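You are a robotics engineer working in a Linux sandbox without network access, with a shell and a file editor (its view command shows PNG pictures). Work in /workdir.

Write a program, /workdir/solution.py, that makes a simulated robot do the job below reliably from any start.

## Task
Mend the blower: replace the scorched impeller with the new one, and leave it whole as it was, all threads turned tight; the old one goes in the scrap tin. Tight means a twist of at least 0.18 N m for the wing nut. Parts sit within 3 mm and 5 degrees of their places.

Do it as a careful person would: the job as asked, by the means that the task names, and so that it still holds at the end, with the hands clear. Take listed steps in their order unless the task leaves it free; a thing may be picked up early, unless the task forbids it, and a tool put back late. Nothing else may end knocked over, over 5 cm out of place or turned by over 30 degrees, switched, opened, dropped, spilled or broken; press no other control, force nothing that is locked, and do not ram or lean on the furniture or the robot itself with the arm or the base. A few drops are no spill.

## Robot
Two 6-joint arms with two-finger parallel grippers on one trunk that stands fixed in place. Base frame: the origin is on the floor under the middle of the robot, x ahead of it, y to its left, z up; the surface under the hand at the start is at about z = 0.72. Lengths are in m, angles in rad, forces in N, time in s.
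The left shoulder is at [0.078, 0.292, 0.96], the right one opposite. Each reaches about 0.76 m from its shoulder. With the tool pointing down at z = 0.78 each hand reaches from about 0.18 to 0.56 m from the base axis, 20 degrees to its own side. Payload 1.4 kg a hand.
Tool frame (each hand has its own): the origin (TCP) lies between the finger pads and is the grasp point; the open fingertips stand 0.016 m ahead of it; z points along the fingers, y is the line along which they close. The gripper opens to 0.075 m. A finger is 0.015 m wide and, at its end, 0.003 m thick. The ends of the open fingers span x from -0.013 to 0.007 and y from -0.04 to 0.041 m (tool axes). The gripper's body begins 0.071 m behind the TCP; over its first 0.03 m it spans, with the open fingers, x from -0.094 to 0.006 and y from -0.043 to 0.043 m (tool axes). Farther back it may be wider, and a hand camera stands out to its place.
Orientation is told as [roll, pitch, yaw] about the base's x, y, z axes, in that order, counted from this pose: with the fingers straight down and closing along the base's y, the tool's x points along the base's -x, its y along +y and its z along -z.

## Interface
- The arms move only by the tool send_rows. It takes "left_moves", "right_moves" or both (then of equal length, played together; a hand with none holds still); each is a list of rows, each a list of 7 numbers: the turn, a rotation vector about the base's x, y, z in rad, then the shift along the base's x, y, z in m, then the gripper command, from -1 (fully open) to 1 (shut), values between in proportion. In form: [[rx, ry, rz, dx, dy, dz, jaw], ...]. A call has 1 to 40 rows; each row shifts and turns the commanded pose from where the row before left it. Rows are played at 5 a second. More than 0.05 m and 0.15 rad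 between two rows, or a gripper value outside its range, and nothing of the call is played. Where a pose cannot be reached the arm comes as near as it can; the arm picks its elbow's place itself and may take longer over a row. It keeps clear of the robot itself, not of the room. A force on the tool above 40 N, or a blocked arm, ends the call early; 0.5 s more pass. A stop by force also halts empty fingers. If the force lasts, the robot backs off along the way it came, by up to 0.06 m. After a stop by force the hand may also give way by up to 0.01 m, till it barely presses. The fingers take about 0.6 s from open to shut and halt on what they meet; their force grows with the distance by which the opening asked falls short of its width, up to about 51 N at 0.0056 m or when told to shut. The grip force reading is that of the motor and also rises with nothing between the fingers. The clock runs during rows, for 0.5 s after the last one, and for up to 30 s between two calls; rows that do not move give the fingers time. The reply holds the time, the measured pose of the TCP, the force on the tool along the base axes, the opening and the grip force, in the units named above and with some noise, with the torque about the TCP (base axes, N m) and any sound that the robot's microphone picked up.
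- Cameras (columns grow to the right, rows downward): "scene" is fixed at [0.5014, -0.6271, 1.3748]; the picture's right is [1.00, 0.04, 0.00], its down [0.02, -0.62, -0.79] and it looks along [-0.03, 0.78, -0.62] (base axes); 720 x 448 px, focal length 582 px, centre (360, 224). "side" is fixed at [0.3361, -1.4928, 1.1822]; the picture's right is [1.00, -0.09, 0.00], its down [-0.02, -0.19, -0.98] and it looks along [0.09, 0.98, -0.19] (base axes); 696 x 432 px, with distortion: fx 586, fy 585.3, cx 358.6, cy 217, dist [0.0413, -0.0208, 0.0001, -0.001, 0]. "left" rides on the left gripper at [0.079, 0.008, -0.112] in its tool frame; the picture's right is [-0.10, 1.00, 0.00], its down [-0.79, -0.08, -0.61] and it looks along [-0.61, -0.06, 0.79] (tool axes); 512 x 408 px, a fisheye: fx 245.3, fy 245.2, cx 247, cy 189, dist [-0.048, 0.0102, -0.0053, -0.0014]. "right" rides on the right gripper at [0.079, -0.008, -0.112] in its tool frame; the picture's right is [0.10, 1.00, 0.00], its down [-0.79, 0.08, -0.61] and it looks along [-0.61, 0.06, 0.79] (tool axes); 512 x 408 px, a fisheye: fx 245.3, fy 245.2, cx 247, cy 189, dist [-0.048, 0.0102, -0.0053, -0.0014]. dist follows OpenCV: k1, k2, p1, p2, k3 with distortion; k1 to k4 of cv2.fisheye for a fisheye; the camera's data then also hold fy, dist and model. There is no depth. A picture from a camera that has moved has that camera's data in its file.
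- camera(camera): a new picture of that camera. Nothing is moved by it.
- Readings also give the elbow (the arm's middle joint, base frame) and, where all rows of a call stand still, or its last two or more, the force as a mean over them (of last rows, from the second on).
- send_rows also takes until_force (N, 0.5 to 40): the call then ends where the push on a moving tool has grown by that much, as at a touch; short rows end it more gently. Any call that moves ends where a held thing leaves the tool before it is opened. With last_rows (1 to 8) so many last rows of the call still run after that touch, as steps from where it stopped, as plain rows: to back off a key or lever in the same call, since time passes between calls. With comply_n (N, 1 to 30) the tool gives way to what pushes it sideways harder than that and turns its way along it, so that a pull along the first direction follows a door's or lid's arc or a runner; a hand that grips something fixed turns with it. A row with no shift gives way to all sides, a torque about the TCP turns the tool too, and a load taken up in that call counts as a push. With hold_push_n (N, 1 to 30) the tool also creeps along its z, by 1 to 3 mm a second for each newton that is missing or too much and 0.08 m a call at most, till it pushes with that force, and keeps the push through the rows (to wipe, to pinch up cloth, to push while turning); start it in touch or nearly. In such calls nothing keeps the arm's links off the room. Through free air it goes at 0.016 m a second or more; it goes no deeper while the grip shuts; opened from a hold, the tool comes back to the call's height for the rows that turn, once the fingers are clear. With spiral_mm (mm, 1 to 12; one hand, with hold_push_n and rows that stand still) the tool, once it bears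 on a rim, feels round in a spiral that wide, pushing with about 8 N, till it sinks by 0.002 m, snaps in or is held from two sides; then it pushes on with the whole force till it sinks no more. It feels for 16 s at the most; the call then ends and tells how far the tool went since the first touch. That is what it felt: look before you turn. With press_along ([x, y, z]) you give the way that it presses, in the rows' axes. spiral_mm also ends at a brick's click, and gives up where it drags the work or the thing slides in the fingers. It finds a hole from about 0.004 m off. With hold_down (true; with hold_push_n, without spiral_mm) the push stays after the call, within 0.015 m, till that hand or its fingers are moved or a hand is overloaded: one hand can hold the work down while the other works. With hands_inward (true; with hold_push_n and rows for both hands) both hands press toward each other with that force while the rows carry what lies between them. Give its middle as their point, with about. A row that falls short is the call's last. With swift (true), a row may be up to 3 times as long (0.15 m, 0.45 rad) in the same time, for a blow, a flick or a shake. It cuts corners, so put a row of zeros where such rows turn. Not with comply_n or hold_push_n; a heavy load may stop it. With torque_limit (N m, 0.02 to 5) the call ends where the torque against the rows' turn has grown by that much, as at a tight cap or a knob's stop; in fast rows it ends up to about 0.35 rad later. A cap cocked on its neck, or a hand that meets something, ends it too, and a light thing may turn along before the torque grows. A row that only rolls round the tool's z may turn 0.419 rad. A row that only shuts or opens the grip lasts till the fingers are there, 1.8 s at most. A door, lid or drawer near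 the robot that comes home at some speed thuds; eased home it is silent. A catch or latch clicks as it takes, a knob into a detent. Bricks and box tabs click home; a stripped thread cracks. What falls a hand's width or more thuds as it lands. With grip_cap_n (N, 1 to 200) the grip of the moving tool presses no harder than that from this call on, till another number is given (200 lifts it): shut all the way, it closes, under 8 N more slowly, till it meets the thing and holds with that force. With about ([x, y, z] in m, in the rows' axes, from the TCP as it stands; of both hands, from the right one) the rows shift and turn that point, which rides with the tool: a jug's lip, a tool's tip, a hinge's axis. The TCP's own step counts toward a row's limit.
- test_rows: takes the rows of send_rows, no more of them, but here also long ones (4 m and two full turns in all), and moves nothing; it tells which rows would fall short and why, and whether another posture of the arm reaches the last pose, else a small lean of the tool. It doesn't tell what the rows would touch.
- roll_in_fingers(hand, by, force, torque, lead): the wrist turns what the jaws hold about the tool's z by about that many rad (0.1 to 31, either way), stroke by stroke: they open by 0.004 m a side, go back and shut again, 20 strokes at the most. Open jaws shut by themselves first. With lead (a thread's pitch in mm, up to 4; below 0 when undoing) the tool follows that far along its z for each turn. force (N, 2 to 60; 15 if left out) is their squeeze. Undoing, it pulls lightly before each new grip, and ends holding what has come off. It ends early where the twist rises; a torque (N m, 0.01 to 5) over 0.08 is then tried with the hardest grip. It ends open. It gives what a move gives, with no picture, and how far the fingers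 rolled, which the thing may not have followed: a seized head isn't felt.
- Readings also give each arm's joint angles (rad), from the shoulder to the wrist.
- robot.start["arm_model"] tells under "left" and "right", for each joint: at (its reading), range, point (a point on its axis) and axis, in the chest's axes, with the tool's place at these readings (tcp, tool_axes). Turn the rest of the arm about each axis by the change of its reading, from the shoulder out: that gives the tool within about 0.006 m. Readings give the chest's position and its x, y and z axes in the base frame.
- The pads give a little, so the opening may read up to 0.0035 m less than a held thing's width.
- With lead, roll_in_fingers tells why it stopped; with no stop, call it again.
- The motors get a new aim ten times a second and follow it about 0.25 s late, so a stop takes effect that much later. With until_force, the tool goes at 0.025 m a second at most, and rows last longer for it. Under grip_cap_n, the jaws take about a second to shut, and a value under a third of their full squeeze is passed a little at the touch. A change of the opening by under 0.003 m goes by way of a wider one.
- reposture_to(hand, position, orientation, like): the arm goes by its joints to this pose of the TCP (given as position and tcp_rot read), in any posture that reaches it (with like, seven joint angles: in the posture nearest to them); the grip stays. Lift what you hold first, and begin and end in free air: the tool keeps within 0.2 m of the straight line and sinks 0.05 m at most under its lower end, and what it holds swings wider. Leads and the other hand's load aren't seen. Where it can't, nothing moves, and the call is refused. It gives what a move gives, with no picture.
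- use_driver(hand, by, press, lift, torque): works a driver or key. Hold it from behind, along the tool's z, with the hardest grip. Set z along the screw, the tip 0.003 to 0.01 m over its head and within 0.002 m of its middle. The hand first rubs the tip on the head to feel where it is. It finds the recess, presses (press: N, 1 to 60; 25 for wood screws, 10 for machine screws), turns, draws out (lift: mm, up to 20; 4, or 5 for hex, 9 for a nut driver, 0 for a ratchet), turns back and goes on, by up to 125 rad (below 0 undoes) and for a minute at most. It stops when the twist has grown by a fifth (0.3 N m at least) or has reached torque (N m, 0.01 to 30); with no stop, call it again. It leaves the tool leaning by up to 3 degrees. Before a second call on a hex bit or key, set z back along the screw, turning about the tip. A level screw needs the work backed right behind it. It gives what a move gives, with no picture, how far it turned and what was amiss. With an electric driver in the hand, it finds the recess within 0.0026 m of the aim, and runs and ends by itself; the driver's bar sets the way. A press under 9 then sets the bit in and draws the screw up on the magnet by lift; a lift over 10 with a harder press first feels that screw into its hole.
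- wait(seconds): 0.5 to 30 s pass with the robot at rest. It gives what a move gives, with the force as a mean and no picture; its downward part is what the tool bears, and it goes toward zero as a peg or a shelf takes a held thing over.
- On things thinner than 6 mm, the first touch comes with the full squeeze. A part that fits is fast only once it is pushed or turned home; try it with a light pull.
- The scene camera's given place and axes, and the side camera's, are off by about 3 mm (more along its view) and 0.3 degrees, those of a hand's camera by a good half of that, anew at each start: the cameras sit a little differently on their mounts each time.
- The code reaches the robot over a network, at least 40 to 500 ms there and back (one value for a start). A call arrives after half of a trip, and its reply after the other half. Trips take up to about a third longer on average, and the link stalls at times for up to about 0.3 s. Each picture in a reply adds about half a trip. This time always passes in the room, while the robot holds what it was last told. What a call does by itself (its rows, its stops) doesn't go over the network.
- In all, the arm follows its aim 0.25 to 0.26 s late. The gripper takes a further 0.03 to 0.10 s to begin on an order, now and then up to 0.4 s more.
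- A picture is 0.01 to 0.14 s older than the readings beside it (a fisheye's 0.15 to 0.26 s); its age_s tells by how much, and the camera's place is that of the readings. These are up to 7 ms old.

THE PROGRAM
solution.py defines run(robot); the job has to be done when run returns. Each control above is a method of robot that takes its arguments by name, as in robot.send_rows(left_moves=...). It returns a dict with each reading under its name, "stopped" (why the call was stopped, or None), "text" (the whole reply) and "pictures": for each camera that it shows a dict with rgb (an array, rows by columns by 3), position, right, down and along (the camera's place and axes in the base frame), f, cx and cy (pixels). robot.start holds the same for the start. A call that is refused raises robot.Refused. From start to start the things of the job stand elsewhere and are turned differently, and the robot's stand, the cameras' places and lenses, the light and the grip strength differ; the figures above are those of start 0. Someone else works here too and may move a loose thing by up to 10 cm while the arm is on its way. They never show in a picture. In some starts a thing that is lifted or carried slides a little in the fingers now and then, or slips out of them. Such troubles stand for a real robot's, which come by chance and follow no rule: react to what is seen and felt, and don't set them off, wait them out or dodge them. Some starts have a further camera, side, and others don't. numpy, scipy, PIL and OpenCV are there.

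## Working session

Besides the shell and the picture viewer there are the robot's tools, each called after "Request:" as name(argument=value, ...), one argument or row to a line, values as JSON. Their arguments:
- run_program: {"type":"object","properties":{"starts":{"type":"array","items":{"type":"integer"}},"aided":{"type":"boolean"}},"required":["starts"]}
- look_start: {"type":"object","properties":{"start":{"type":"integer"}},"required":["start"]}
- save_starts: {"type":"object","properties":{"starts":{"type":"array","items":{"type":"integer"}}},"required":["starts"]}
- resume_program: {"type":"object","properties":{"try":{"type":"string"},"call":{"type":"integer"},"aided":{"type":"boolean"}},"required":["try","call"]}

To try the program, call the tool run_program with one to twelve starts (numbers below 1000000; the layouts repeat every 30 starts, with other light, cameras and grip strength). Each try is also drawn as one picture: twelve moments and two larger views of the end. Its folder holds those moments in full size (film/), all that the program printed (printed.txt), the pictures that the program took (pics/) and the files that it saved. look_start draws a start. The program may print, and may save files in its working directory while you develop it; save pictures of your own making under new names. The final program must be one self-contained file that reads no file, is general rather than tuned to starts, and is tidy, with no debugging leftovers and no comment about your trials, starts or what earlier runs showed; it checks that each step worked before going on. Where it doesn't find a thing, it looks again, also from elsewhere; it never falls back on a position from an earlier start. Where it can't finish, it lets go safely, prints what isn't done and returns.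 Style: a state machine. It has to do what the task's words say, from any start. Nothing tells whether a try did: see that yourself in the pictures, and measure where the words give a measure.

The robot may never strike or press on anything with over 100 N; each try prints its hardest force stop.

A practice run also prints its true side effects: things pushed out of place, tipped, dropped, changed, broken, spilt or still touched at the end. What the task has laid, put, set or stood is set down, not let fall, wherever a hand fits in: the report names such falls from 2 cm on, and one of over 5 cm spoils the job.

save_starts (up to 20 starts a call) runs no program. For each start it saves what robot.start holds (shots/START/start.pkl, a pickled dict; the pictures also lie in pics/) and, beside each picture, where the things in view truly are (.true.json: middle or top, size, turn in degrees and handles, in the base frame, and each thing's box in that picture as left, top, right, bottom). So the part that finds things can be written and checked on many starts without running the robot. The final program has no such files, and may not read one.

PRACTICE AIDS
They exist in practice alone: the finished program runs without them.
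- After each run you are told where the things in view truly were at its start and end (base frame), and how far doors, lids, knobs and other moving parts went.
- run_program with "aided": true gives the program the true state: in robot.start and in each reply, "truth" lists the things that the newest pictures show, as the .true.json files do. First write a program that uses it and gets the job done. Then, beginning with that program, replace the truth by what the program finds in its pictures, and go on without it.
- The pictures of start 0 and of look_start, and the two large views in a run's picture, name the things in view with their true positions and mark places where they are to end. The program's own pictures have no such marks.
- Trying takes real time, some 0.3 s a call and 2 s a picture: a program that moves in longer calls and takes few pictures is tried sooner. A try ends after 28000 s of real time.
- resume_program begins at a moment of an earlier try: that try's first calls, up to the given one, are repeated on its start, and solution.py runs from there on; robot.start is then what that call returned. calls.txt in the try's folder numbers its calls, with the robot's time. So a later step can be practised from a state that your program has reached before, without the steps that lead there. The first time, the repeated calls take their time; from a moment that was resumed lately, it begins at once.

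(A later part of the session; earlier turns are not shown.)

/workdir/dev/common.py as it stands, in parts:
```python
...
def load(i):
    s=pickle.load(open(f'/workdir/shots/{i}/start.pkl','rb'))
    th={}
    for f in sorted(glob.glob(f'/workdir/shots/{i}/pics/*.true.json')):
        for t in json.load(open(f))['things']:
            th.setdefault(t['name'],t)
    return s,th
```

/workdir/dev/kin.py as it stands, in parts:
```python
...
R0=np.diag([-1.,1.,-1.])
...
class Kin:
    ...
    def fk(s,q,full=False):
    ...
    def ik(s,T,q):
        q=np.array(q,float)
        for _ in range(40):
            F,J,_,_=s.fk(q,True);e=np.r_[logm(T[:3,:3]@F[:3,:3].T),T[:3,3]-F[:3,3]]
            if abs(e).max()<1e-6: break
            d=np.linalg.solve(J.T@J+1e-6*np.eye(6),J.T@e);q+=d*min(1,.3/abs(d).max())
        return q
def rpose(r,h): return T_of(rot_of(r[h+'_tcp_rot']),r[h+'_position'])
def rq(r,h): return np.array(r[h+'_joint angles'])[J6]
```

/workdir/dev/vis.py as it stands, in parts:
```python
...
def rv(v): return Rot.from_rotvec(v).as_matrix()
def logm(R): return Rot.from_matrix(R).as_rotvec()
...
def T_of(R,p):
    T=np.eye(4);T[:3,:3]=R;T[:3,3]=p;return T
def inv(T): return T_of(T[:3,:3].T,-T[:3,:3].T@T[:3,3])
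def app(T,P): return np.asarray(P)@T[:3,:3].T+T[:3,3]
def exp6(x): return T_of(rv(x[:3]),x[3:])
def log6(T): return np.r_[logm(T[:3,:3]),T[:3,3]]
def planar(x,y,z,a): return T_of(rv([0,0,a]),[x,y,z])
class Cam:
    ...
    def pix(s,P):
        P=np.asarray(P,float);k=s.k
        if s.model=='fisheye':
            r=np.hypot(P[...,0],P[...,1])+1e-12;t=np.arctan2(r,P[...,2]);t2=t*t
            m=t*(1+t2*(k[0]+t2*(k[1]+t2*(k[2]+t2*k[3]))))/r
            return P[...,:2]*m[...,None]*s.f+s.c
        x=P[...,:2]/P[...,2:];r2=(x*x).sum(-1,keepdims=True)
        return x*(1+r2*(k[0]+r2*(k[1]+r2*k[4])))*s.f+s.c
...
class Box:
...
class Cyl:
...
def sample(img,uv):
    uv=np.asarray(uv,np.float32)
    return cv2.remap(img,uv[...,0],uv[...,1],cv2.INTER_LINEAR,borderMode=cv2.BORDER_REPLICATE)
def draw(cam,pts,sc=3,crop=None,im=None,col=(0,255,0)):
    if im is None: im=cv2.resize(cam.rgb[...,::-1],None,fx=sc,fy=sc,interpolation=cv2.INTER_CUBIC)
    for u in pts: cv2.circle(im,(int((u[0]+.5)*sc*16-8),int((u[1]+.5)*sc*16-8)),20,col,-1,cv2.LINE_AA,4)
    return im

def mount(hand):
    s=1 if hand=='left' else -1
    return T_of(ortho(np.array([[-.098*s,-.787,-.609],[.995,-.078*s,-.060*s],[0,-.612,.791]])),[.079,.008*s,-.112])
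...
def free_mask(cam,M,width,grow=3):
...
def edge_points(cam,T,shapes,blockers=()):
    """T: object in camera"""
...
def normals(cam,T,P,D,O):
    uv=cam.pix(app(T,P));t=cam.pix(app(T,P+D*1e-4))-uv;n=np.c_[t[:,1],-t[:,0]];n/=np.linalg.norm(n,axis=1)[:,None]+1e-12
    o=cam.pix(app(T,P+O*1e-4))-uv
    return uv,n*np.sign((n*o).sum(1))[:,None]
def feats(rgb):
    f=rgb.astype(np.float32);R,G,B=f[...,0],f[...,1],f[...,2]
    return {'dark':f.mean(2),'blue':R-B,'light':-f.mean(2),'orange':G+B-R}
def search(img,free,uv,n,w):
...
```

View /tmp/a.png

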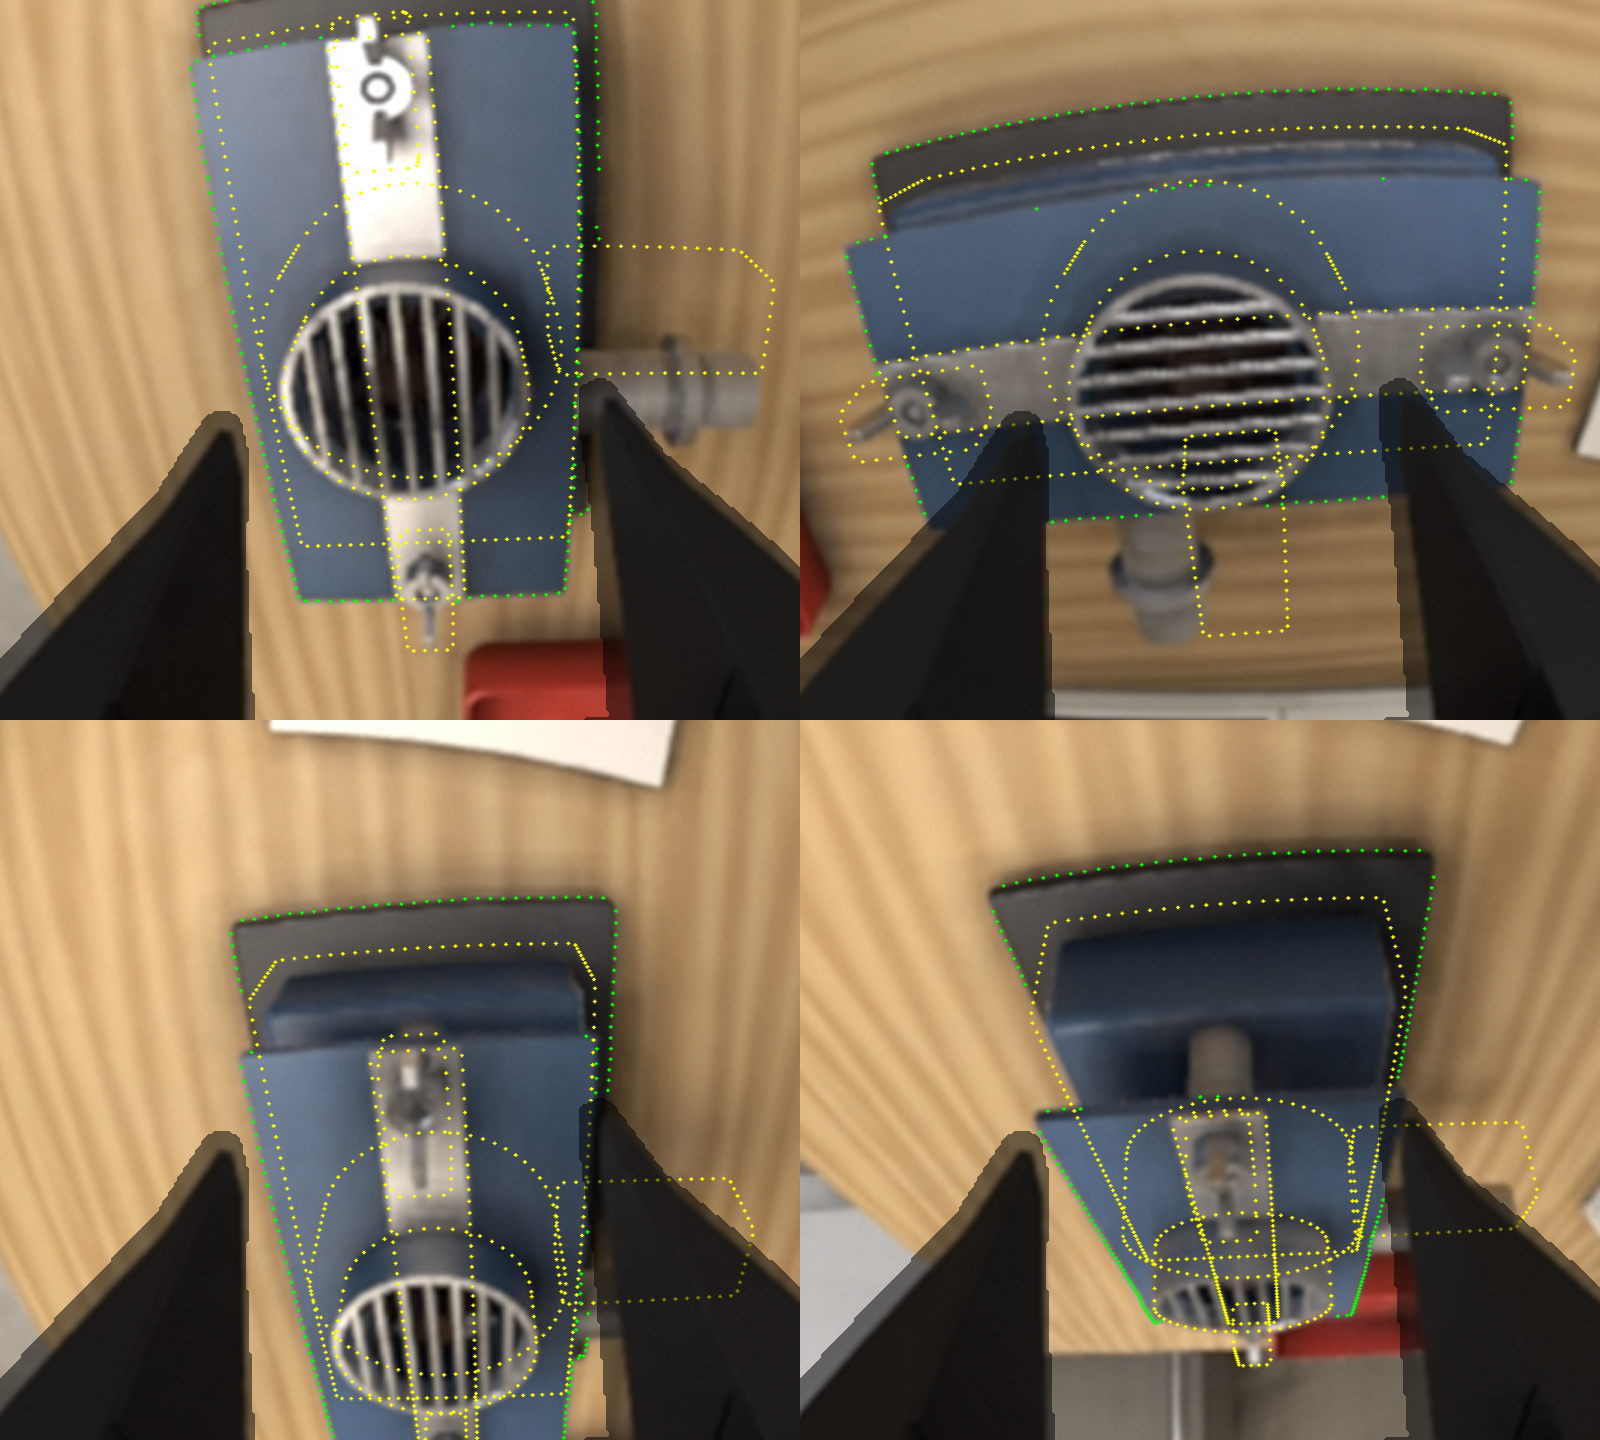

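```bash
cd /workdir; cat > dev/arm.py <<'E'
from kin import *
import pickle
np.set_printoptions(suppress=True,linewidth=200,precision=4)
def toolR(yaw,lean=0,side=0): return rv([0,0,yaw])@rv([0,-lean,0])@rv([side,0,0])@R0
class Rob:
    def __init__(s,robot):
        s.r=robot;s.last=robot.start;s.log=[]
        st=robot.start if 'arm_model' in robot.start else pickle.load(open('/workdir/shots/0/start.pkl','rb'))
        s.L=Arm(s,'left',st);s.R=Arm(s,'right',st)
    def call(s,name,**k):
        r=getattr(s.r,name)(**k);s.log.append((name,k,r,{a.h:a.cmd.copy() for a in(s.L,s.R)}))
        if 'left_position' in r: s.last=r
        return r
    def save(s): pickle.dump((s.r.start,s.log),open('log.pkl','wb'))
class Arm:
    def __init__(s,b,h,st):
        s.b=b;s.h=h;s.K=Kin(st,h);s.cmd=s.pose;s.jaw=1. if s.get('grip_force')>4 else float(np.clip(1-2*s.get('width')/.075,-1,1))
    def get(s,k): return s.b.last[s.h+'_'+k]
    @property
    def pose(s): return rpose(s.b.last,s.h)
    @property
    def q(s): return s.K.ik(s.pose,rq(s.b.last,s.h))
    def play(s,poses,jaws=None,**k):
        rows=[];C=s.cmd
        for i,T in enumerate(poses):
            if jaws is not None: s.jaw=jaws[i]
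            rows.append([*map(float,logm(T[:3,:3]@C[:3,:3].T)),*map(float,T[:3,3]-C[:3,3]),float(s.jaw)]);C=T
        for i in range(0,len(rows),40):
            s.cmd=poses[min(i+39,len(rows)-1)]
            r=s.b.call('send_rows',**{s.h+'_moves':rows[i:i+40]},**k)
            if r['stopped'] or 'short' in r['text'] or 'hold_push_n' in k:
                print('   !',r['stopped'],[l for l in r['text'].split('\n') if not l.startswith(('left_','right_','chest','time'))]);s.cmd=s.pose;break
        return r
    def line(s,T,step=.025,astep=.12,C=None):
        C=s.cmd if C is None else C;w=logm(T[:3,:3]@C[:3,:3].T);d=T[:3,3]-C[:3,3]
        n=max(1,int(np.ceil(max(np.linalg.norm(d)/step,np.linalg.norm(w)/astep))))
        return [T_of(rv(w*(i+1)/n)@C[:3,:3],C[:3,3]+d*(i+1)/n) for i in range(n)]
    def dither(s,T,amp=(.008,.03,.03,.016,.008,.008),n=7,hold=2):
        q=s.K.ik(T,s.q);return [s.K.fk(q+np.array(amp)*(-1)**i*(1-i/n)) for i in range(n) for _ in range(hold)]+[T]
    def ok(s,T):
        q=s.K.ik(T,s.q);return np.abs(s.K.fk(q)-T).max()<1e-4 and (q>s.K.lim[:,0]+.02).all() and (q<s.K.lim[:,1]-.02).all() and q[2]>.4
    def grip(s,jaw,n=2,**k): s.jaw=jaw;return s.play([s.cmd]*n,**k)
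    def pic(s): return Cam(s.b.call('camera',camera=s.h)['pictures'][s.h])
    def show(s,tag=''):
        q=s.q;print(tag,'t',s.b.last['time_s'],'p',s.get('position'),'c-m',((s.cmd-s.pose)[:3,3]*1e3).round(1),'dq',((s.K.ik(s.cmd,q)-q)*1e3).round(0),'F',s.get('contact_force'),'M',s.get('moment'),'w',s.get('width'),'g',s.get('grip_force'))
E
cat > solution.py <<'E'
import sys,os; sys.path.insert(0,'/workdir/dev')
from arm import *
def run(robot):
    b=Rob(robot);a=b.L
    th={t['name']:t for t in robot.start['truth']}
    c=np.array(th['blue fan cover']['centre']);B=planar(c[0],c[1],.72,np.radians(th['blue fan cover']['yaw']))
    az=np.arctan2(c[1]-.3,c[0]-.06);rng=np.random.default_rng(0)
    try:
        b.R.play(b.R.line(T_of(R0,[.22,-.3,.98])))
        T0=T_of(toolR(az,.25),app(B,[0,0,.135]))
        a.play(a.line(T0)+[T0]*2);a.show();a.pic()
        for k in range(6):
            q=a.K.ik(T0,a.q);T=a.K.fk(q+(-1)**k*np.array([.05,-.04,-.04,.08,.08,.08]))
            a.play(a.line(T)+[T]+a.line(T0,C=T)+(a.dither(T0) if k>1 else [])+[T0]*2);a.show('rep');a.pic()
        n=0
        while n<16:
            T=T_of(toolR(az+rng.uniform(-1.5,1.5),rng.uniform(-.1,.5),rng.uniform(-.15,.15)),app(B,[rng.uniform(-.1,.1),rng.uniform(-.04,.04),rng.uniform(.14,.18)]))
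            if not all(a.ok(x) for x in a.line(T)): continue
            n+=1;a.play(a.line(T)+a.dither(T)+[T]*2);a.show(n);a.pic()
    finally: b.save()
E
```

```text
(no output)
```

Request:
run_program(
  starts=[0,6],
  aided=true,
)

```text
start 0: the program crashed; ended at 61 s after 24 calls; force stops 0; side effects: none; picture: runs/005_start0/film.png
truly, at the start (base frame, m): blower body middle [0.477, 0.083, 0.762], turned -47.0 degrees; blue fan cover middle [0.464, 0.07, 0.799], turned -47.0 degrees; finger guard middle [0.464, 0.07, 0.804], turned -47.0 degrees; impeller middle [0.323, 0.318, 0.747], turned -131.0 degrees; wing nut middle [0.414, 0.122, 0.805], turned -47.0 degrees; wing nut middle [0.513, 0.017, 0.805], turned -47.0 degrees; scorched impeller middle [0.464, 0.07, 0.787], turned -47.0 degrees; scrap tin top [0.69, -0.074, 0.724], turned -48.0 degrees; spares board middle [0.328, 0.263, 0.724], turned -59.0 degrees; take-away box right back ear middle [0.357, -0.015, 0.611], turned to 0.0 degrees (shut 90.0, open 0.0); take-away box right lid wing middle [0.446, -0.089, 0.611], turned to 0.0 degrees (shut 90.0, open 0.0); take-away box right side middle [0.276, 0.066, 0.611], turned to 0.0 degrees (shut 90.0, open 0.0); take-away box back wall middle [0.448, 0.075, 0.611], turned to -0.0 degrees (shut 90.0, open 0.0); take-away box front wall middle [0.285, 0.239, 0.611], turned to -0.0 degrees (shut 90.0, open 0.0); take-away box lid middle [0.526, -0.003, 0.611], turned to 0.0 degrees (shut 90.0, open 0.0); take-away box right front ear middle [0.195, 0.148, 0.611], turned to -0.0 degrees (shut 90.0, open 0.0)
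truly, at the end (base frame, m): blower body middle [0.477, 0.083, 0.762], turned -47.0 degrees; blue fan cover middle [0.464, 0.07, 0.799], turned -47.0 degrees; finger guard middle [0.464, 0.07, 0.804], turned -47.0 degrees; impeller middle [0.323, 0.318, 0.747], turned -131.0 degrees; wing nut middle [0.414, 0.122, 0.805], turned -47.0 degrees; wing nut middle [0.513, 0.017, 0.805], turned -47.0 degrees; scorched impeller middle [0.464, 0.07, 0.787], turned -47.0 degrees; scrap tin top [0.69, -0.074, 0.724], turned -48.0 degrees; take-away box back wall middle [0.448, 0.075, 0.611], turned to -0.0 degrees (shut 90.0, open 0.0); take-away box lid middle [0.526, -0.003, 0.611], turned to 0.0 degrees (shut 90.0, open 0.0); scrap tin middle [0.69, -0.074, 0.737], turned -48.0 degrees; take-away box right lid wing middle [0.446, -0.089, 0.611], turned to 0.0 degrees (shut 90.0, open 0.0); take-away box right back ear middle [0.357, -0.015, 0.611], turned to 0.0 degrees (shut 90.0, open 0.0); take-away box lid flap middle [0.601, -0.078, 0.611], turned to 0.0 degrees (shut 90.0, open 0.0); take-away box middle [0.367, 0.157, 0.611], turned -135.0 degrees; spares board middle [0.328, 0.263, 0.724], turned -59.0 degrees
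truly, parts that move: take-away box right back ear turns from 90 (shut) to 0 (open) degrees: 0 at the start, 0 to 0 on the way, 0 at the end; take-away box right lid wing turns from 90 (shut) to 0 (open) degrees: 0 at the start, 0 to 0 on the way, 0 at the end; take-away box right side turns from 90 (shut) to 0 (open) degrees: 0 at the start, 0 to 0 on the way, 0 at the end; take-away box back wall turns from 90 (shut) to 0 (open) degrees: -0 at the start, -0 to -0 on the way, -0 at the end; take-away box front wall turns from 90 (shut) to 0 (open) degrees: -0 at the start, -0 to -0 on the way, -0 at the end; take-away box lid turns from 90 (shut) to 0 (open) degrees: 0 at the start, 0 to 0 on the way, 0 at the end; take-away box right front ear turns from 90 (shut) to 0 (open) degrees: -0 at the start, -0 to -0 on the way, -0 at the end; take-away box inner wall turns from 90 (shut) to 0 (open) degrees: -0 at the start, -0 to -0 on the way, -0 at the end
.0729, 0.8592] c-m [ 0.3 -2.9 -4.2] dq [  4.  10.  -0. -11.  -3.  -5.] F [-5.0, 2.6, 0.4] M [0.02, 0.04, 0.06] w 0.0749 g 0.1
rep t 8.5 p [0.4662, 0.0692, 0.8611] c-m [-2.2  0.8 -6.1] dq [-0. 15. -3.  7. -3. -2.] F [0.0, 0.3, 0.4] M [0.02, 0.01, 0.08] w 0.0749 g 0.1
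rep t 11.2 p [0.4609, 0.074, 0.8436] c-m [ 3.1 -4.  11.4] dq [  5. -13. -22.  14.   3.   5.] F [1.0, -1.1, -2.1] M [-0.03, -0.01, -0.01] w 0.0749 g 0.1
rep t 16.9 p [0.4637, 0.0713, 0.8531] c-m [ 0.3 -1.3  1.9] dq [  1.   2. -11.   9.  -2.   1.] F [-1.2, 0.3, -0.2] M [-0.04, -0.06, -0.01] w 0.0749 g 0.1
rep t 22.6 p [0.4619, 0.0711, 0.8528] c-m [ 2.1 -1.1  2.2] dq [ -1.   2. -12.   4.  -2.  -0.] F [0.5, -1.3, 0.3] M [-0.01, 0.0, -0.01] w 0.0749 g 0.0
rep t 28.4 p [0.463, 0.0722, 0.8507] c-m [ 1.  -2.2  4.3] dq [  3.  -4. -10.   6.   1.   2.] F [2.8, -1.7, 0.1] M [0.05, 0.05, -0.02] w 0.0749 g 0.1
rep t 34.0 p [0.4622, 0.0714, 0.8534] c-m [ 1.8 -1.4  1.6] dq [ -0.   4. -13.   5.  -2.   0.] F [-1.1, 0.3, -0.9] M [0.02, -0.01, -0.01] w 0.0749 g 0.1
1 t 39.7 p [0.4152, 0.1584, 0.8965] c-m [ 1.2 -0.6  0. ] dq [-1.  3. -5. -1. -3. -2.] F [-2.5, 0.2, -0.5] M [-0.01, -0.02, 0.0] w 0.0749 g 0.1
2 t 45.5 p [0.4396, 0.1373, 0.8825] c-m [ 1.4 -0.  -0.8] dq [-3.  5. -6. -1. -5. -0.] F [-7.4, 2.9, -1.1] M [-0.03, -0.03, -0.06] w 0.0749 g 0.1
3 t 53.2 p [0.4209, 0.1358, 0.8838] c-m [ 1.8 -1.5  2.1] dq [  1.   4. -16.   8.  -1.  -2.] F [0.2, 0.3, -0.9] M [0.04, 0.01, 0.03] w 0.0749 g 0.2
4 t 60.0 p [0.4954, 0.04, 0.8753] c-m [ 0.3 -1.  -2.9] dq [  1.  15. -18.   7.  -2.   0.] F [2.7, -1.0, 1.2] M [0.02, 0.01, 0.02] w 0.0749 g 0.1
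Traceback (most recent call last):
  File "solution.py", line 19, in run
    n+=1;a.play(a.line(T)+a.dither(T)+[T]*2);a.show(n);a.pic()
         ~~~~~~^^^^^^^^^^^^^^^^^^^^^^^^^^^^^
  File "/workdir/dev/arm.py", line 30, in play
    r=s.b.call('send_rows',**{s.h+'_moves':rows[i:i+40]},**k)
  File "/workdir/dev/arm.py", line 11, in call
    r=getattr(s.r,name)(**k);s.log.append((name,k,r,{a.h:a.cmd.copy() for a in(s.L,s.R)}))
Refused: row 9 steps farther than a row can; nothing moved

start 6: the program crashed; ended at 14 s after 8 calls; force stops 0; side effects: none; picture: runs/005_start6/film.png
truly, at the start (base frame, m): blower body middle [0.541, 0.115, 0.762], turned -110.0 degrees; blue fan cover middle [0.523, 0.122, 0.799], turned -110.0 degrees; finger guard middle [0.523, 0.122, 0.804], turned -110.0 degrees; impeller middle [0.621, 0.383, 0.747], turned 91.0 degrees; wing nut middle [0.547, 0.189, 0.805], turned -110.0 degrees; wing nut middle [0.499, 0.054, 0.805], turned -110.0 degrees; scorched impeller middle [0.523, 0.122, 0.787], turned -110.0 degrees; scrap tin top [0.612, -0.165, 0.724], turned -106.0 degrees; scrap tin middle [0.612, -0.165, 0.737], turned -106.0 degrees
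truly, at the end (base frame, m): blower body middle [0.541, 0.115, 0.762], turned -110.0 degrees; blue fan cover middle [0.523, 0.122, 0.799], turned -110.0 degrees; finger guard middle [0.523, 0.122, 0.804], turned -110.0 degrees; impeller middle [0.621, 0.383, 0.747], turned 91.0 degrees; wing nut middle [0.547, 0.189, 0.805], turned -110.0 degrees; wing nut middle [0.499, 0.054, 0.805], turned -110.0 degrees; scorched impeller middle [0.523, 0.122, 0.787], turned -110.0 degrees; scrap tin top [0.612, -0.165, 0.724], turned -106.0 degrees; spares board middle [0.58, 0.341, 0.724], turned -87.0 degrees; scrap tin middle [0.612, -0.165, 0.737], turned -106.0 degrees; leaflet middle [0.833, 0.02, 0.853], turned -94.0 degrees
 t 7.9 p [0.5229, 0.1229, 0.8592] c-m [ 0.1 -0.9 -4.2] dq [ 3. 11. -4. -2.  5.  1.] F [-3.3, 1.6, 0.2] M [-0.05, 0.05, -0.01] w 0.0751 g 0.0
rep t 10.5 p [0.5237, 0.1216, 0.8629] c-m [-0.7  0.4 -7.9] dq [-3. 18. -2. -2. -9. -6.] F [-0.6, -0.2, 0.3] M [0.04, 0.03, 0.01] w 0.0751 g 0.1
rep t 13.0 p [0.5206, 0.1228, 0.8464] c-m [ 2.4 -0.8  8.6] dq [  0. -19.   2.  -4.   3.   5.] F [-1.3, -0.5, -1.8] M [0.0, -0.05, -0.01] w 0.0751 g 0.0
Traceback (most recent call last):
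  File "solution.py", line 14, in run
    a.play(a.line(T)+[T]+a.line(T0,C=T)+(a.dither(T0) if k>1 else [])+[T0]*2);a.show('rep');a.pic()
    ~~~~~~^^^^^^^^^^^^^^^^^^^^^^^^^^^^^^^^^^^^^^^^^^^^^^^^^^^^^^^^^^^^^^^^^^^
  File "/workdir/dev/arm.py", line 30, in play
    r=s.b.call('send_rows',**{s.h+'_moves':rows[i:i+40]},**k)
  File "/workdir/dev/arm.py", line 11, in call
    r=getattr(s.r,name)(**k);s.log.append((name,k,r,{a.h:a.cmd.copy() for a in(s.L,s.R)}))
Refused: row 8 steps farther than a row can; nothing moved
```

```bash
cd /workdir; cat >> dev/vis.py <<'E'

def gather(cam,T,shapes,blockers=()):
    e=edge_points(cam,T,shapes,blockers)
    return [np.concatenate([x[i][x[4]] for x in e]) for i in(1,2,3)]+[np.concatenate([[x[0].tag]*int(x[4].sum()) for x in e])]
def jac(cam,T,P):
    """pixel change for a motion of the object about its own origin"""
    uv=cam.pix(app(T,P));return uv,np.stack([(cam.pix(app(T@exp6(d),P))-uv)/1e-5 for d in np.eye(6)*1e-5],-1)
def refine(cam,F,free,T,shapes,blockers=(),prior=None,windows=(5,3,2,2)):
    T0=T if prior is None else prior[0];W0=np.diag(1/np.array([.1,.1,.1,.03,.03,.03])**2) if prior is None else prior[1]
    for w in windows:
        P,D,O,tag=gather(cam,T,shapes,blockers);uv,n=normals(cam,T,P,D,O);off=np.zeros(len(P));st=off.copy()
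        seen=sample(free,uv[:,None])[:,0]>.99
        for t in set(tag):
            m=tag==t;off[m],st[m]=search(F[t],free,uv[m],n[m],w)
        goal=uv+off[:,None]*n;base=np.clip((st-6)/20,0,1)
        for c in(w*1.5,w,w*.6):
            uv,J=jac(cam,T,P);r=((goal-uv)*n).sum(1);A=np.einsum('ni,nij->nj',n,J)
            wt=base*np.clip(1-(r/c)**2,0,1)**2/.5**2
            H=A.T@(A*wt[:,None]);T=T@exp6(np.linalg.solve(H+W0,A.T@(wt*r)-W0@log6(inv(T0)@T)))
    good=(base*(abs(r)<.8)).sum()
    return T,H,good,seen.sum()
def coarse(cam,F,free,T,shapes,blockers=(),reach=40,turn=.1,zoom=.06,keep=3):
    P,D,O,tag=gather(cam,T,shapes,blockers);uv,n=normals(cam,T,P,D,O);h,w=free.shape
    m=(uv[:,0]>-20)&(uv[:,0]<w+20)&(uv[:,1]>-20)&(uv[:,1]<h+20)
    i=np.flatnonzero(m);i=i[::max(1,len(i)//120)];P,uv,n,tag=P[i],uv[i],n[i],tag[i]
    G={}
    for t in set(tag):
        g=cv2.GaussianBlur(F[t],(0,0),1.5);g=np.dstack([cv2.Sobel(g,cv2.CV_32F,1,0),cv2.Sobel(g,cv2.CV_32F,0,1)])/8
        mag=np.linalg.norm(g,axis=2,keepdims=True);G[t]=np.pad(g/(mag+4)*free[...,None],((200,200),(200,200),(0,0)))
    c=uv.mean(0);best=[]
    for a in np.arange(-turn,turn+1e-6,.025):
        for z in 1+np.arange(-zoom,zoom+1e-6,.03):
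            u=(uv-c)@(z*rv([0,0,a])[:2,:2]).T+c;S=0
            for (x,y),nn,t in zip(np.round(u).astype(int)+200,n,tag):
                S=S+np.maximum(G[t][y-reach:y+reach+1:2,x-reach:x+reach+1:2]@nn.astype(np.float32),0)**3
            j,k=np.unravel_index(S.argmax(),S.shape);best.append((S.max(),u+[2*k-reach,2*j-reach]))
    best.sort(key=lambda b:-b[0]);out=[]
    for s,u in best[:keep]:
        X=T
        for _ in range(4):
            v,J=jac(cam,X,P);J=J.reshape(-1,6);X=X@exp6(np.linalg.solve(J.T@J/len(P)+np.diag([300,300,300,300,300,300.]),J.T@(u-v).ravel()/len(P)))
        out.append(X)
    return out
def track(cam,free,T,shapes,blockers=(),reach=40):
    F=feats(cam.rgb)
    return max((refine(cam,F,free,X,shapes,blockers) for X in coarse(cam,F,free,T,shapes,blockers,reach)),key=lambda r:r[2])
BODY=[Box(0,0,0,.008,.105,.062,'dark'),Box(0,0,.008,.042,.085,.044),Box(.017,.07,.04,.068,.013,.03),Cyl(0,0,.04,.07,.04)]
COVER=[Box(0,0,.07,.074,.085,.044,'blue')]
TOP=[Cyl(0,0,.074,.095,.029),Box(0,0,.074,.076,.084,.011),Box(.072,0,.076,.094,.017,.007),Box(-.072,0,.076,.094,.017,.007)]
E
python3 - <<'E'
s=open('/workdir/dev/arm.py').read()
s=s.replace("    def ok(s,T):","""    def path(s,poses,**k):
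        out=[];C=s.cmd
        for T in poses: out+=s.line(T,C=C,**k);C=T
        return out
    def settle(s,T,tol=.0005,n=4,step=.025):
        qt=s.K.ik(T,s.q);J=s.K.fk(qt,True)[1];d=np.linalg.solve(J,[0,0,0,0,0,-1.])
        sg=np.where(abs(d)>.05,np.sign(d),1);hop=np.array([.012,.042,.034,.022,.014,.014])
        qc=qt+sg*np.array([.003,.014,.011,.006,.003,.003])
        for i in range(n):
            U=s.K.fk(qc-sg*hop);C=s.K.fk(qc)
            s.play(s.path([U,U],step=step)+s.line(C,C=U,step=.012)+[C])
            e=qt-s.q;err=(T-s.pose)[:3,3];s.errs=getattr(s,'errs',[])+[(i,(err*1e3).round(1),(e*1e3).round(0))]
            if np.linalg.norm(err)<tol: break
            qc=qc+e
    def ok(s,T):""")
open('/workdir/dev/arm.py','w').write(s)
E
cat > solution.py <<'E'
import sys,os; sys.path.insert(0,'/workdir/dev')
from arm import *
def run(robot):
    sys.stdout=open('out.txt','w',1)
    b=Rob(robot);a=b.L
    th={t['name']:t for t in robot.start['truth']}
    c=np.array(th['blue fan cover']['centre']);B=planar(c[0],c[1],.72,np.radians(th['blue fan cover']['yaw']))
    az=np.arctan2(c[1]-.3,c[0]-.06);rng=np.random.default_rng(0)
    try:
        b.R.play(b.R.line(T_of(R0,[.22,-.3,.98])))
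        T0=T_of(toolR(az,.25),app(B,[0,0,.135]))
        a.play(a.line(T0)+[T0]*2);a.show();a.pic()
        for k in range(6):
            q=a.K.ik(T0,a.q);T=a.K.fk(q+(-1)**k*np.array([.05,-.04,-.04,.08,.08,.08]))
            a.play(a.path([T,T,T0,T0]))
            if k>1: a.settle(T0)
            a.show('rep');a.pic()
        n=0
        while n<16:
            T=T_of(toolR(az+rng.uniform(-1.5,1.5),rng.uniform(-.1,.5),rng.uniform(-.15,.15)),app(B,[rng.uniform(-.1,.1),rng.uniform(-.04,.04),rng.uniform(.14,.18)]))
            if not all(a.ok(x) for x in a.line(T)): continue
            n+=1;a.settle(T);a.show(n);a.pic()
        for e in a.errs: print(*e)
    finally: b.save()
E
```

```text
(no output)
```

Request:
run_program(
  starts=[6,3],
  aided=true,
)

```text
start 6: the program ran to its end; ended at 204 s after 107 calls; force stops 0; side effects: none; picture: runs/006_start6/film.png
truly, at the start (base frame, m): blower body middle [0.541, 0.115, 0.762], turned -110.0 degrees; blue fan cover middle [0.523, 0.122, 0.799], turned -110.0 degrees; finger guard middle [0.523, 0.122, 0.804], turned -110.0 degrees; impeller middle [0.621, 0.383, 0.747], turned 91.0 degrees; wing nut middle [0.547, 0.189, 0.805], turned -110.0 degrees; wing nut middle [0.499, 0.054, 0.805], turned -110.0 degrees; scorched impeller middle [0.523, 0.122, 0.787], turned -110.0 degrees; scrap tin top [0.612, -0.165, 0.724], turned -106.0 degrees; scrap tin middle [0.612, -0.165, 0.737], turned -106.0 degrees
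truly, at the end (base frame, m): blower body middle [0.541, 0.115, 0.762], turned -110.0 degrees; blue fan cover middle [0.523, 0.122, 0.799], turned -110.0 degrees; finger guard middle [0.523, 0.122, 0.804], turned -110.0 degrees; impeller middle [0.621, 0.383, 0.747], turned 91.0 degrees; wing nut middle [0.547, 0.189, 0.805], turned -110.0 degrees; wing nut middle [0.499, 0.054, 0.805], turned -110.0 degrees; scorched impeller middle [0.523, 0.122, 0.787], turned -110.0 degrees; scrap tin top [0.612, -0.165, 0.724], turned -106.0 degrees; scrap tin middle [0.612, -0.165, 0.737], turned -106.0 degrees; spares board middle [0.58, 0.341, 0.724], turned -87.0 degrees; leaflet middle [0.833, 0.02, 0.853], turned -94.0 degrees

start 3: the program ran to its end; ended at 196 s after 106 calls; force stops 0; side effects: none; picture: runs/006_start3/film.png
truly, at the start (base frame, m): blower body middle [0.482, 0.189, 0.762], turned -14.0 degrees; blue fan cover middle [0.478, 0.171, 0.799], turned -14.0 degrees; finger guard middle [0.478, 0.171, 0.804], turned -14.0 degrees; impeller middle [0.35, 0.483, 0.747], turned 0.0 degrees; wing nut middle [0.408, 0.188, 0.805], turned -14.0 degrees; wing nut middle [0.548, 0.154, 0.805], turned -14.0 degrees; scorched impeller middle [0.478, 0.171, 0.787], turned -14.0 degrees; scrap tin top [0.74, 0.047, 0.724], turned -34.0 degrees; spares board middle [0.338, 0.405, 0.724], turned -62.0 degrees; leaflet middle [0.648, 0.454, 0.853], turned -48.0 degrees
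truly, at the end (base frame, m): blower body middle [0.482, 0.189, 0.762], turned -14.0 degrees; blue fan cover middle [0.478, 0.171, 0.799], turned -14.0 degrees; finger guard middle [0.478, 0.171, 0.804], turned -14.0 degrees; impeller middle [0.35, 0.483, 0.747], turned 0.0 degrees; wing nut middle [0.408, 0.188, 0.805], turned -14.0 degrees; wing nut middle [0.548, 0.154, 0.805], turned -14.0 degrees; scorched impeller middle [0.478, 0.171, 0.787], turned -14.0 degrees; scrap tin top [0.74, 0.047, 0.724], turned -34.0 degrees; spares board middle [0.338, 0.405, 0.724], turned -62.0 degrees; take-away box right side middle [0.311, 0.172, 0.611], turned to 0.0 degrees (shut 90.0, open 0.0); take-away box right front ear middle [0.23, 0.254, 0.611], turned to -0.0 degrees (shut 90.0, open 0.0); leaflet middle [0.648, 0.454, 0.853], turned -48.0 degrees; scrap tin middle [0.74, 0.047, 0.737], turned -34.0 degrees
truly, parts that move: take-away box right side turns from 90 (shut) to 0 (open) degrees: 0 at the start, 0 to 0 on the way, 0 at the end; take-away box right front ear turns from 90 (shut) to 0 (open) degrees: -0 at the start, -0 to -0 on the way, -0 at the end
```

```bash
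cd /workdir; tail -42 runs/006_start3/out.txt | cut -c1-150; cat > dev/an1.py <<'E'
from arm import *
import time
def collect(d,h='left'):
    start,log=pickle.load(open(d+'/log.pkl','rb'));K=Kin(start,h)
    th={t['name']:t for t in start['truth']};c=th['blue fan cover']['centre'];B=planar(c[0],c[1],.72,np.radians(th['blue fan cover']['yaw']))
    out=[]
    for name,k,r,cmd in log:
        if name!='camera': last=r;continue
        cam=Cam(r['pictures'][h]);t=time.process_time();free=free_mask(cam,mount(h),last[h+'_width'])
        T,H,good,seen=track(cam,free,inv(cam.T)@B,BODY+COVER+TOP)
        out.append(dict(cam=cam,T=T,H=H,good=good,seen=seen,read=rpose(last,h),q=K.ik(rpose(last,h),rq(last,h)),free=free,dt=time.process_time()-t))
    return K,B,out
if __name__=='__main__':
  for d in sys.argv[1:]:
    K,B,out=collect(d);pickle.dump((K,B,out),open(d+'/an1.pkl','wb'))
    for o in out:
        M=inv(o['read'])@o['cam'].T;X=B@inv(o['T'])@inv(M);S=np.linalg.inv(o['H'])
        dq=K.ik(X,o['q'])-o['q']
        print(int(o['good']),o['seen'],'M',(M[:3,3]*1e3).round(1),'rot',np.degrees(logm(X[:3,:3]@o['read'][:3,:3].T)).round(2),'pos',((X-o['read'])[:3,3]*1e3).round(1),'dq',(dq*1e3).round(0),'q',o['q'].round(2),round(o['dt'],1))
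E
cd dev; python3 an1.py ../runs/006_start3 ../runs/006_start6
```

```text
2 [1.  0.3 3. ] [ -2.   1. -13.   9.  -6.  -5.]
3 [-0.2  0.5 -0.7] [ 1.  2. -2.  3.  5.  2.]
0 [ 3.3 -2.   4. ] [  2.   7. -27.  21.   3.   9.]
1 [ 0.1 -1.  -0.3] [ 2.  1. -0. -2. -1. -1.]
2 [-3.   0.5 -0.4] [  1. -11.  17.  -8.  -3.  -4.]
3 [ 2.3 -0.3  0.7] [ -2.   5. -10.   2.  -2.   3.]
0 [ 2.4 -1.6  2.3] [  6.   2. -13.   6.   7.   5.]
1 [ 0.   0.3 -0.4] [-2.  2. -1.  0. -2.  4.]
0 [ 1.6 -2.3  2.8] [  4.  30. -68.  39.   2.   3.]
1 [ 0.7 -0.5 -1.4] [-0.  7. -8.  1. -2.  0.]
2 [-2.1  1.1 -1.7] [ -1. -11.  30. -11.   0.  -0.]
3 [ 2.2 -0.1  5. ] [ -1. -11.  -2.  -3.  -0.  -1.]
0 [ 2.7 -1.2  2.8] [  5.   3. -16.   7.   7.   5.]
1 [-1.  -0.5  0.1] [ 2. -3.  4. -2.  0.  3.]
2 [ 1.  -0.6  0.7] [ 1.  3. -7.  4. -2. -6.]
3 [-0.9  0.  -0.8] [ 2. -0.  3. -2.  5.  8.]
0 [ 2.6 -1.5  3.2] [  2.   3. -16.   8.   1.   0.]
1 [-1.3 -0.9 -2.3] [ 3.  1.  7. -5.  1.  4.]
2 [ 0.7 -0.3  2.2] [-0. -2. -6.  5. -1. -0.]
3 [-0.9  0.3  0.3] [-1. -0. -3.  7. -3. -2.]
0 [ 3.1 -1.4  1.9] [  1.   5. -17.   4.  -0.   1.]
1 [-1.5 -0.1 -2.3] [ 0.  2.  6. -1. -2.  2.]
2 [ 0.4 -0.3  1.7] [  1.   2. -10.   8.   0.  -5.]
3 [0.5 0.8 0.9] [-1. -7.  7. -7.  1.  1.]
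0 [ 2.1 -1.6  2.4] [  1.   9. -24.  10.  -1.  -1.]
1 [ 0.1  0.  -0.3] [  0.  11. -19.  15.   0.  -3.]
0 [ 2.1 -1.1 -0. ] [  0.   8. -12.   1.  -4.  -6.]
1 [-0.7 -0.8  1.3] [ 2. -3.  1.  3.  1.  2.]
2 [1.6 0.4 2.8] [-2. -4. -2. -3. -0. -1.]
3 [-0.5  0.4 -2.2] [-1.  9. -8.  9. -1.  1.]
0 [ 1.9 -1.5  2.9] [  3.   6. -23.  16.   4.   1.]
1 [-1.6  0.9 -2.2] [-1. -1.  9. -3.  2.  2.]
2 [ 0.9  0.2 -1.5] [-1.  5. -3.  0. -1. -9.]
3 [0.4 0.2 0.7] [-2.  2. -5.  5. -5. -1.]
0 [3.1 0.3 2.5] [ -3.   5. -17.   7.  -0.  -5.]
1 [-0.5  0.2 -0.4] [-0. -1.  2. -1. -1. -4.]
2 [-0.3 -1.7  0.7] [ 2. -2.  0. -0. -5.  5.]
3 [-0.3 -0.5 -1.2] [ 1.  4. -2.  2.  1.  3.]
0 [ 2.7 -2.5  2.7] [  7.   1. -14.   6.   4.   1.]
1 [-0.6  0.9 -1.5] [-0.  2.  3. -2.  4. -0.]
2 [ 0.6 -0.2 -0.3] [-1.  3. -3.  0. -2.  0.]
3 [-1.7  0.8 -1.1] [-1. -5. 12. -7.  1. -1.]
112 152 M [  78.9    8.2 -111.7] rot [ 0.31 -1.06  0.2 ] pos [-3.2  0.3  4.3] dq [  6. -32.  35. -19.  13.   6.] q [0.3  0.63 1.46 0.8  1.57 0.  ] 0.2
84 99 M [  78.8    8.5 -111.8] rot [ 0.11 -1.44 -0.06] pos [-3.8 -2.   3.5] dq [ 11. -37.  48. -34.  12.   7.] q [0.31 0.64 1.44 0.8  1.58 0.01] 0.2
94 139 M [  79.     8.3 -111.9] rot [ 0.24 -0.93  0.13] pos [-2.9  0.2  3.6] dq [  5. -28.  33. -19.  10.   5.] q [ 0.3   0.67  1.46  0.79  1.56 -0.01] 0.2
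106 140 M [  78.9    7.9 -111.7] rot [ 0.23 -1.13  0.16] pos [-3.1  0.2  4.6] dq [  5. -33.  36. -21.  12.   5.] q [0.3  0.64 1.46 0.79 1.57 0.  ] 0.2
107 140 M [  78.9    8.2 -111.5] rot [ 0.22 -1.06  0.14] pos [-2.9  0.2  4.5] dq [  5. -31.  34. -19.  11.   5.] q [0.3  0.64 1.45 0.79 1.57 0.  ] 0.2
103 138 M [  78.8    8.3 -111.9] rot [ 0.26 -1.03  0.09] pos [-2.9 -0.2  4.3] dq [  6. -30.  33. -19.  11.   5.] q [0.3  0.65 1.45 0.79 1.57 0.  ] 0.2
109 144 M [  78.9    8.2 -111.6] rot [ 0.22 -1.08  0.11] pos [-3.1 -0.2  4.7] dq [  6. -32.  34. -19.  11.   5.] q [ 0.3   0.64  1.47  0.79  1.57 -0.  ] 0.2
128 169 M [  78.6    8.4 -111.8] rot [ 0.29 -1.3   0.23] pos [-3.2  0.5  4.6] dq [  4. -37.  29. -15.   9.   7.] q [0.15 0.37 1.72 0.95 1.46 0.26] 0.2
53 56 M [  78.8    8.4 -112. ] rot [ 0.11 -1.14  0.04] pos [-2.9 -1.   4.6] dq [  6. -43.  63. -39.   9.   4.] q [0.25 0.95 0.91 0.96 1.67 0.26] 0.1
164 186 M [  78.3    7.7 -111.9] rot [ 0.4   0.51 -0.14] pos [ 6.9 -0.6  4.8] dq [  2.  34. -75.  50.   6.  -0.] q [0.13 0.63 1.4  1.21 1.55 0.89] 0.2
111 173 M [  79.6    8.2 -111.5] rot [-0.27 -0.6  -0.16] pos [-1.   3.7  5.7] dq [ -9. -23.   9.   5.  -2. -12.] q [ 0.25  0.49  1.58  1.04  1.37 -0.65] 0.2
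111 123 M [  78.6    8.1 -111.5] rot [-0.04 -1.05 -0.09] pos [-1.8 -0.   4.4] dq [  2. -35.  46. -29.   4.   0.] q [0.23 0.9  0.95 1.12 1.53 0.5 ] 0.2
106 137 M [  79.1    8.5 -111.9] rot [ 0.26 -1.38  0.3 ] pos [-5.2 -0.4  3.8] dq [ 12. -36.  40. -24.  19.  10.] q [ 0.34  0.36  1.85  0.5   1.7  -0.  ] 0.2
92 161 M [  79.9    8.2 -112. ] rot [-0.86 -0.53  0.29] pos [-2.2  5.4  4.1] dq [-20. -25.  20.  -2. -16. -13.] q [ 0.18  0.39  1.83  0.75  1.2  -1.33] 0.2
106 147 M [  78.6    8.5 -111.9] rot [ 0.17 -0.81 -0.03] pos [-0.3  0.2  2.7] dq [  2. -30.  45. -27.   7.   2.] q [ 0.31  1.08  0.59  1.5   1.45 -0.27] 0.2
110 160 M [  79.2    8.  -111.9] rot [-0.47 -0.48  0.02] pos [-2.5  6.1  5.3] dq [-19. -25.  11.  12. -11. -19.] q [ 0.19  0.26  1.87  0.79  1.15 -0.98] 0.2
100 130 M [  78.9    8.2 -112.1] rot [ 0.14 -1.06  0.23] pos [-5.1  1.   4.5] dq [  4. -37.  37. -18.  10.   4.] q [ 0.26  0.36  1.75  0.56  1.47 -0.19] 0.2
130 161 M [  78.5    7.4 -111.5] rot [ 0.38 -0.8  -0.09] pos [ 1.2 -2.2  4.7] dq [ 8. -6. -9.  5. 10.  7.] q [0.27 0.77 1.09 1.31 1.76 1.33] 0.2
51 52 M [  79.1    8.7 -111.4] rot [ 0.48 -4.27  0.83] pos [-9.6 -1.1  2.3] dq [  22. -139.  254. -181.   46.   20.] q [ 0.36  0.93  0.83  1.03  1.57 -0.18] 0.1
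47 51 M [  78.8    8.1 -111.5] rot [ 0.71 -0.62  0.02] pos [-5.9 -8.1 12.8] dq [ 25. -25.  -6.  33.  22.  22.] q [0.27 0.74 1.14 0.94 1.97 1.15] 0.1
67 94 M [  79.4    8.1 -112. ] rot [-0.71  0.06 -0.3 ] pos [-1.4  4.6  4.1] dq [-14. -14.   8.   9. -18. -15.] q [ 0.25  0.72  1.3   0.78  1.21 -1.01] 0.2
103 119 M [  78.4    7.9 -111.6] rot [ 0.19 -0.79 -0.25] pos [-2.5 -2.2  5.1] dq [ 10. -21.  13.  -4.   9.   3.] q [0.35 0.5  1.54 0.77 1.89 0.89] 0.2
90 162 M [  79.6    8.3 -111.9] rot [-0.8  -0.71  0.36] pos [-2.   4.8  3.6] dq [-18. -28.  23.  -7. -12. -12.] q [ 0.23  0.31  1.92  0.83  1.24 -1.43] 0.2
133 162 M [  79.2    8.7 -111.3] rot [ 1.18 -0.95  0.59] pos [-1.9 -2.   2.8] dq [ 14. -17.  21. -12.  31.  17.] q [ 0.36  0.9   1.    0.99  1.57 -0.  ] 0.2
138 168 M [  79.1    8.5 -111.7] rot [ 1.15 -0.99  0.4 ] pos [-2.6 -3.6  2.8] dq [ 17. -18.  23. -13.  31.  17.] q [0.37 0.89 1.   0.99 1.58 0.01] 0.2
121 151 M [  79.2    8.7 -111.6] rot [ 1.36 -0.73  0.55] pos [-1.9 -2.1  1.5] dq [ 15. -10.  13.  -6.  32.  17.] q [ 0.37  0.93  1.01  0.98  1.57 -0.  ] 0.2
128 158 M [  78.9    9.  -111.6] rot [ 1.23 -0.87  0.61] pos [-1.9 -2.2  2.4] dq [ 14. -15.  18.  -9.  31.  18.] q [0.37 0.91 1.   0.99 1.57 0.  ] 0.2
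131 159 M [  79.1    8.7 -111.5] rot [ 1.23 -0.91  0.58] pos [-1.7 -2.2  2.8] dq [ 14. -15.  17.  -9.  31.  17.] q [ 0.37  0.91  1.01  0.98  1.57 -0.  ] 0.2
127 157 M [  79.3    8.6 -111.6] rot [ 1.3  -0.87  0.61] pos [-1.8 -2.3  2.4] dq [ 15. -13.  15.  -8.  32.  18.] q [ 0.37  0.91  1.    0.99  1.57 -0.  ] 0.2
137 166 M [  79.8    8.5 -111.1] rot [ 1.17 -1.01  0.63] pos [-1.9 -1.9  2.7] dq [ 14. -19.  24. -14.  31.  17.] q [0.37 0.9  0.99 0.99 1.57 0.  ] 0.2
133 165 M [  78.9    8.4 -111.5] rot [ 0.97 -1.65  0.8 ] pos [-2.5 -2.9  1.4] dq [ 17. -28.  51. -34.  37.  22.] q [0.55 1.03 0.76 1.06 1.74 0.47] 0.2
140 177 M [  78.8    8.5 -111.6] rot [ 1.06 -1.29  0.56] pos [-0.9 -0.9  1. ] dq [ 11. -29.  47. -32.  29.  16.] q [0.4  1.   0.76 1.21 1.55 0.59] 0.2
95 125 M [  79.3    8.6 -111.4] rot [ 0.79 -0.99  0.55] pos [-2.7 -2.3  3.4] dq [ 14. -19.  23. -14.  27.  13.] q [ 0.35  0.71  1.3   0.69  1.67 -0.05] 0.2
154 189 M [  78.8    8.8 -111.2] rot [ 0.71 -1.16  0.2 ] pos [-1.2 -0.4  2.2] dq [  9. -31.  48. -29.  22.  10.] q [0.5  1.03 0.65 1.35 1.58 0.41] 0.2
135 167 M [  80.4    8.1 -111.7] rot [1.18 0.01 0.34] pos [-0.7  1.9  0.3] dq [ 4. -1. -0.  4. 21.  7.] q [ 0.23  1.03  0.75  1.2   1.2  -1.34] 0.2
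141 197 M [  80.1    8.4 -111.9] rot [2.  2.8 0.3] pos [ 6.5 -1.9 -4.1] dq [  11.  192. -357.  213.   29.   13.] q [ 0.14  0.97  0.73  1.27  1.13 -1.1 ] 0.2
85 112 M [  79.5    9.  -111.8] rot [ 0.59 -0.81  0.51] pos [-2.6 -0.6  3.2] dq [  9. -22.  27. -15.  21.   9.] q [ 0.32  0.68  1.25  0.74  1.47 -0.2 ] 0.2
123 161 M [  79.3    8.5 -111.7] rot [ 0.6  -1.04  0.4 ] pos [-3.1  0.2  3.8] dq [ 11. -23.  25. -11.  23.  10.] q [ 0.57  0.68  1.27  0.85  1.62 -0.05] 0.2
149 173 M [  78.7    8.1 -111.5] rot [ 1.56 -1.85  0.5 ] pos [-1.1 -6.4  2. ] dq [ 25.  10. -20.  11.  47.  28.] q [0.57 1.03 0.63 1.28 2.03 1.39] 0.2
66 80 M [  80.     8.3 -111.9] rot [ 1.17 -1.    1.01] pos [-2.9  1.1  2.4] dq [ 12. -24.  31. -19.  35.  18.] q [ 0.46  0.7   1.36  0.7   1.25 -0.88] 0.1
104 125 M [  78.7    8.6 -111.2] rot [ 0.88 -1.59  0.69] pos [-1.3 -2.6  4.2] dq [ 16. -18.  19. -13.  34.  20.] q [0.43 0.69 1.23 0.89 1.9  0.9 ] 0.2
126 150 M [  80.6    8.2 -111.9] rot [ 1.28 -0.26  0.2 ] pos [-0.7  3.1  1.1] dq [  2. -23.  41. -20.  23.   5.] q [ 0.16  1.2   0.44  1.49  1.23 -1.57] 0.2
136 169 M [  79.4    8.5 -111.4] rot [ 1.32 -1.04  0.61] pos [-2.1 -2.1  3.4] dq [ 16. -12.  11.  -4.  33.  20.] q [ 0.45  0.85  1.06  1.04  1.64 -0.38] 0.2
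110 131 M [  78.     7.9 -111.3] rot [2.03 0.03 0.67] pos [ 3.5 -1.8 -1.5] dq [  13.   56. -108.   59.   37.   21.] q [0.2  1.04 0.65 1.34 1.53 0.99] 0.2
105 129 M [  78.5    8.3 -111.2] rot [ 1.06 -1.1   0.47] pos [-0.  -2.4  1.8] dq [ 12. -22.  36. -24.  27.  15.] q [0.31 1.08 0.55 1.31 1.71 0.85] 0.2
73 105 M [  79.6    8.7 -111.7] rot [ 0.68 -1.32  0.63] pos [-3.3  0.2  2.1] dq [ 11. -32.  47. -33.  28.  12.] q [ 0.44  0.69  1.26  0.78  1.35 -0.19] 0.2
```

```bash
cd /workdir/dev; cat > sh1.py <<'E'
from arm import *
ims=[]
for d,idx in(('3',[9,18,19]),('6',[12,20,15])):
    K,B,out=pickle.load(open(f'../runs/006_start{d}/an1.pkl','rb'))
    for i in idx:
        o=out[i];cam=o['cam'];P=gather(cam,o['T'],BODY+COVER+TOP)[0]
        ims.append(draw(cam,cam.pix(app(o['T'],P)),2)[0:600,200:850])
cv2.imwrite('/tmp/a.png',np.vstack([np.hstack(ims[:3]),np.hstack(ims[3:])]))
E
python3 sh1.py
```

```text
(no output)
```

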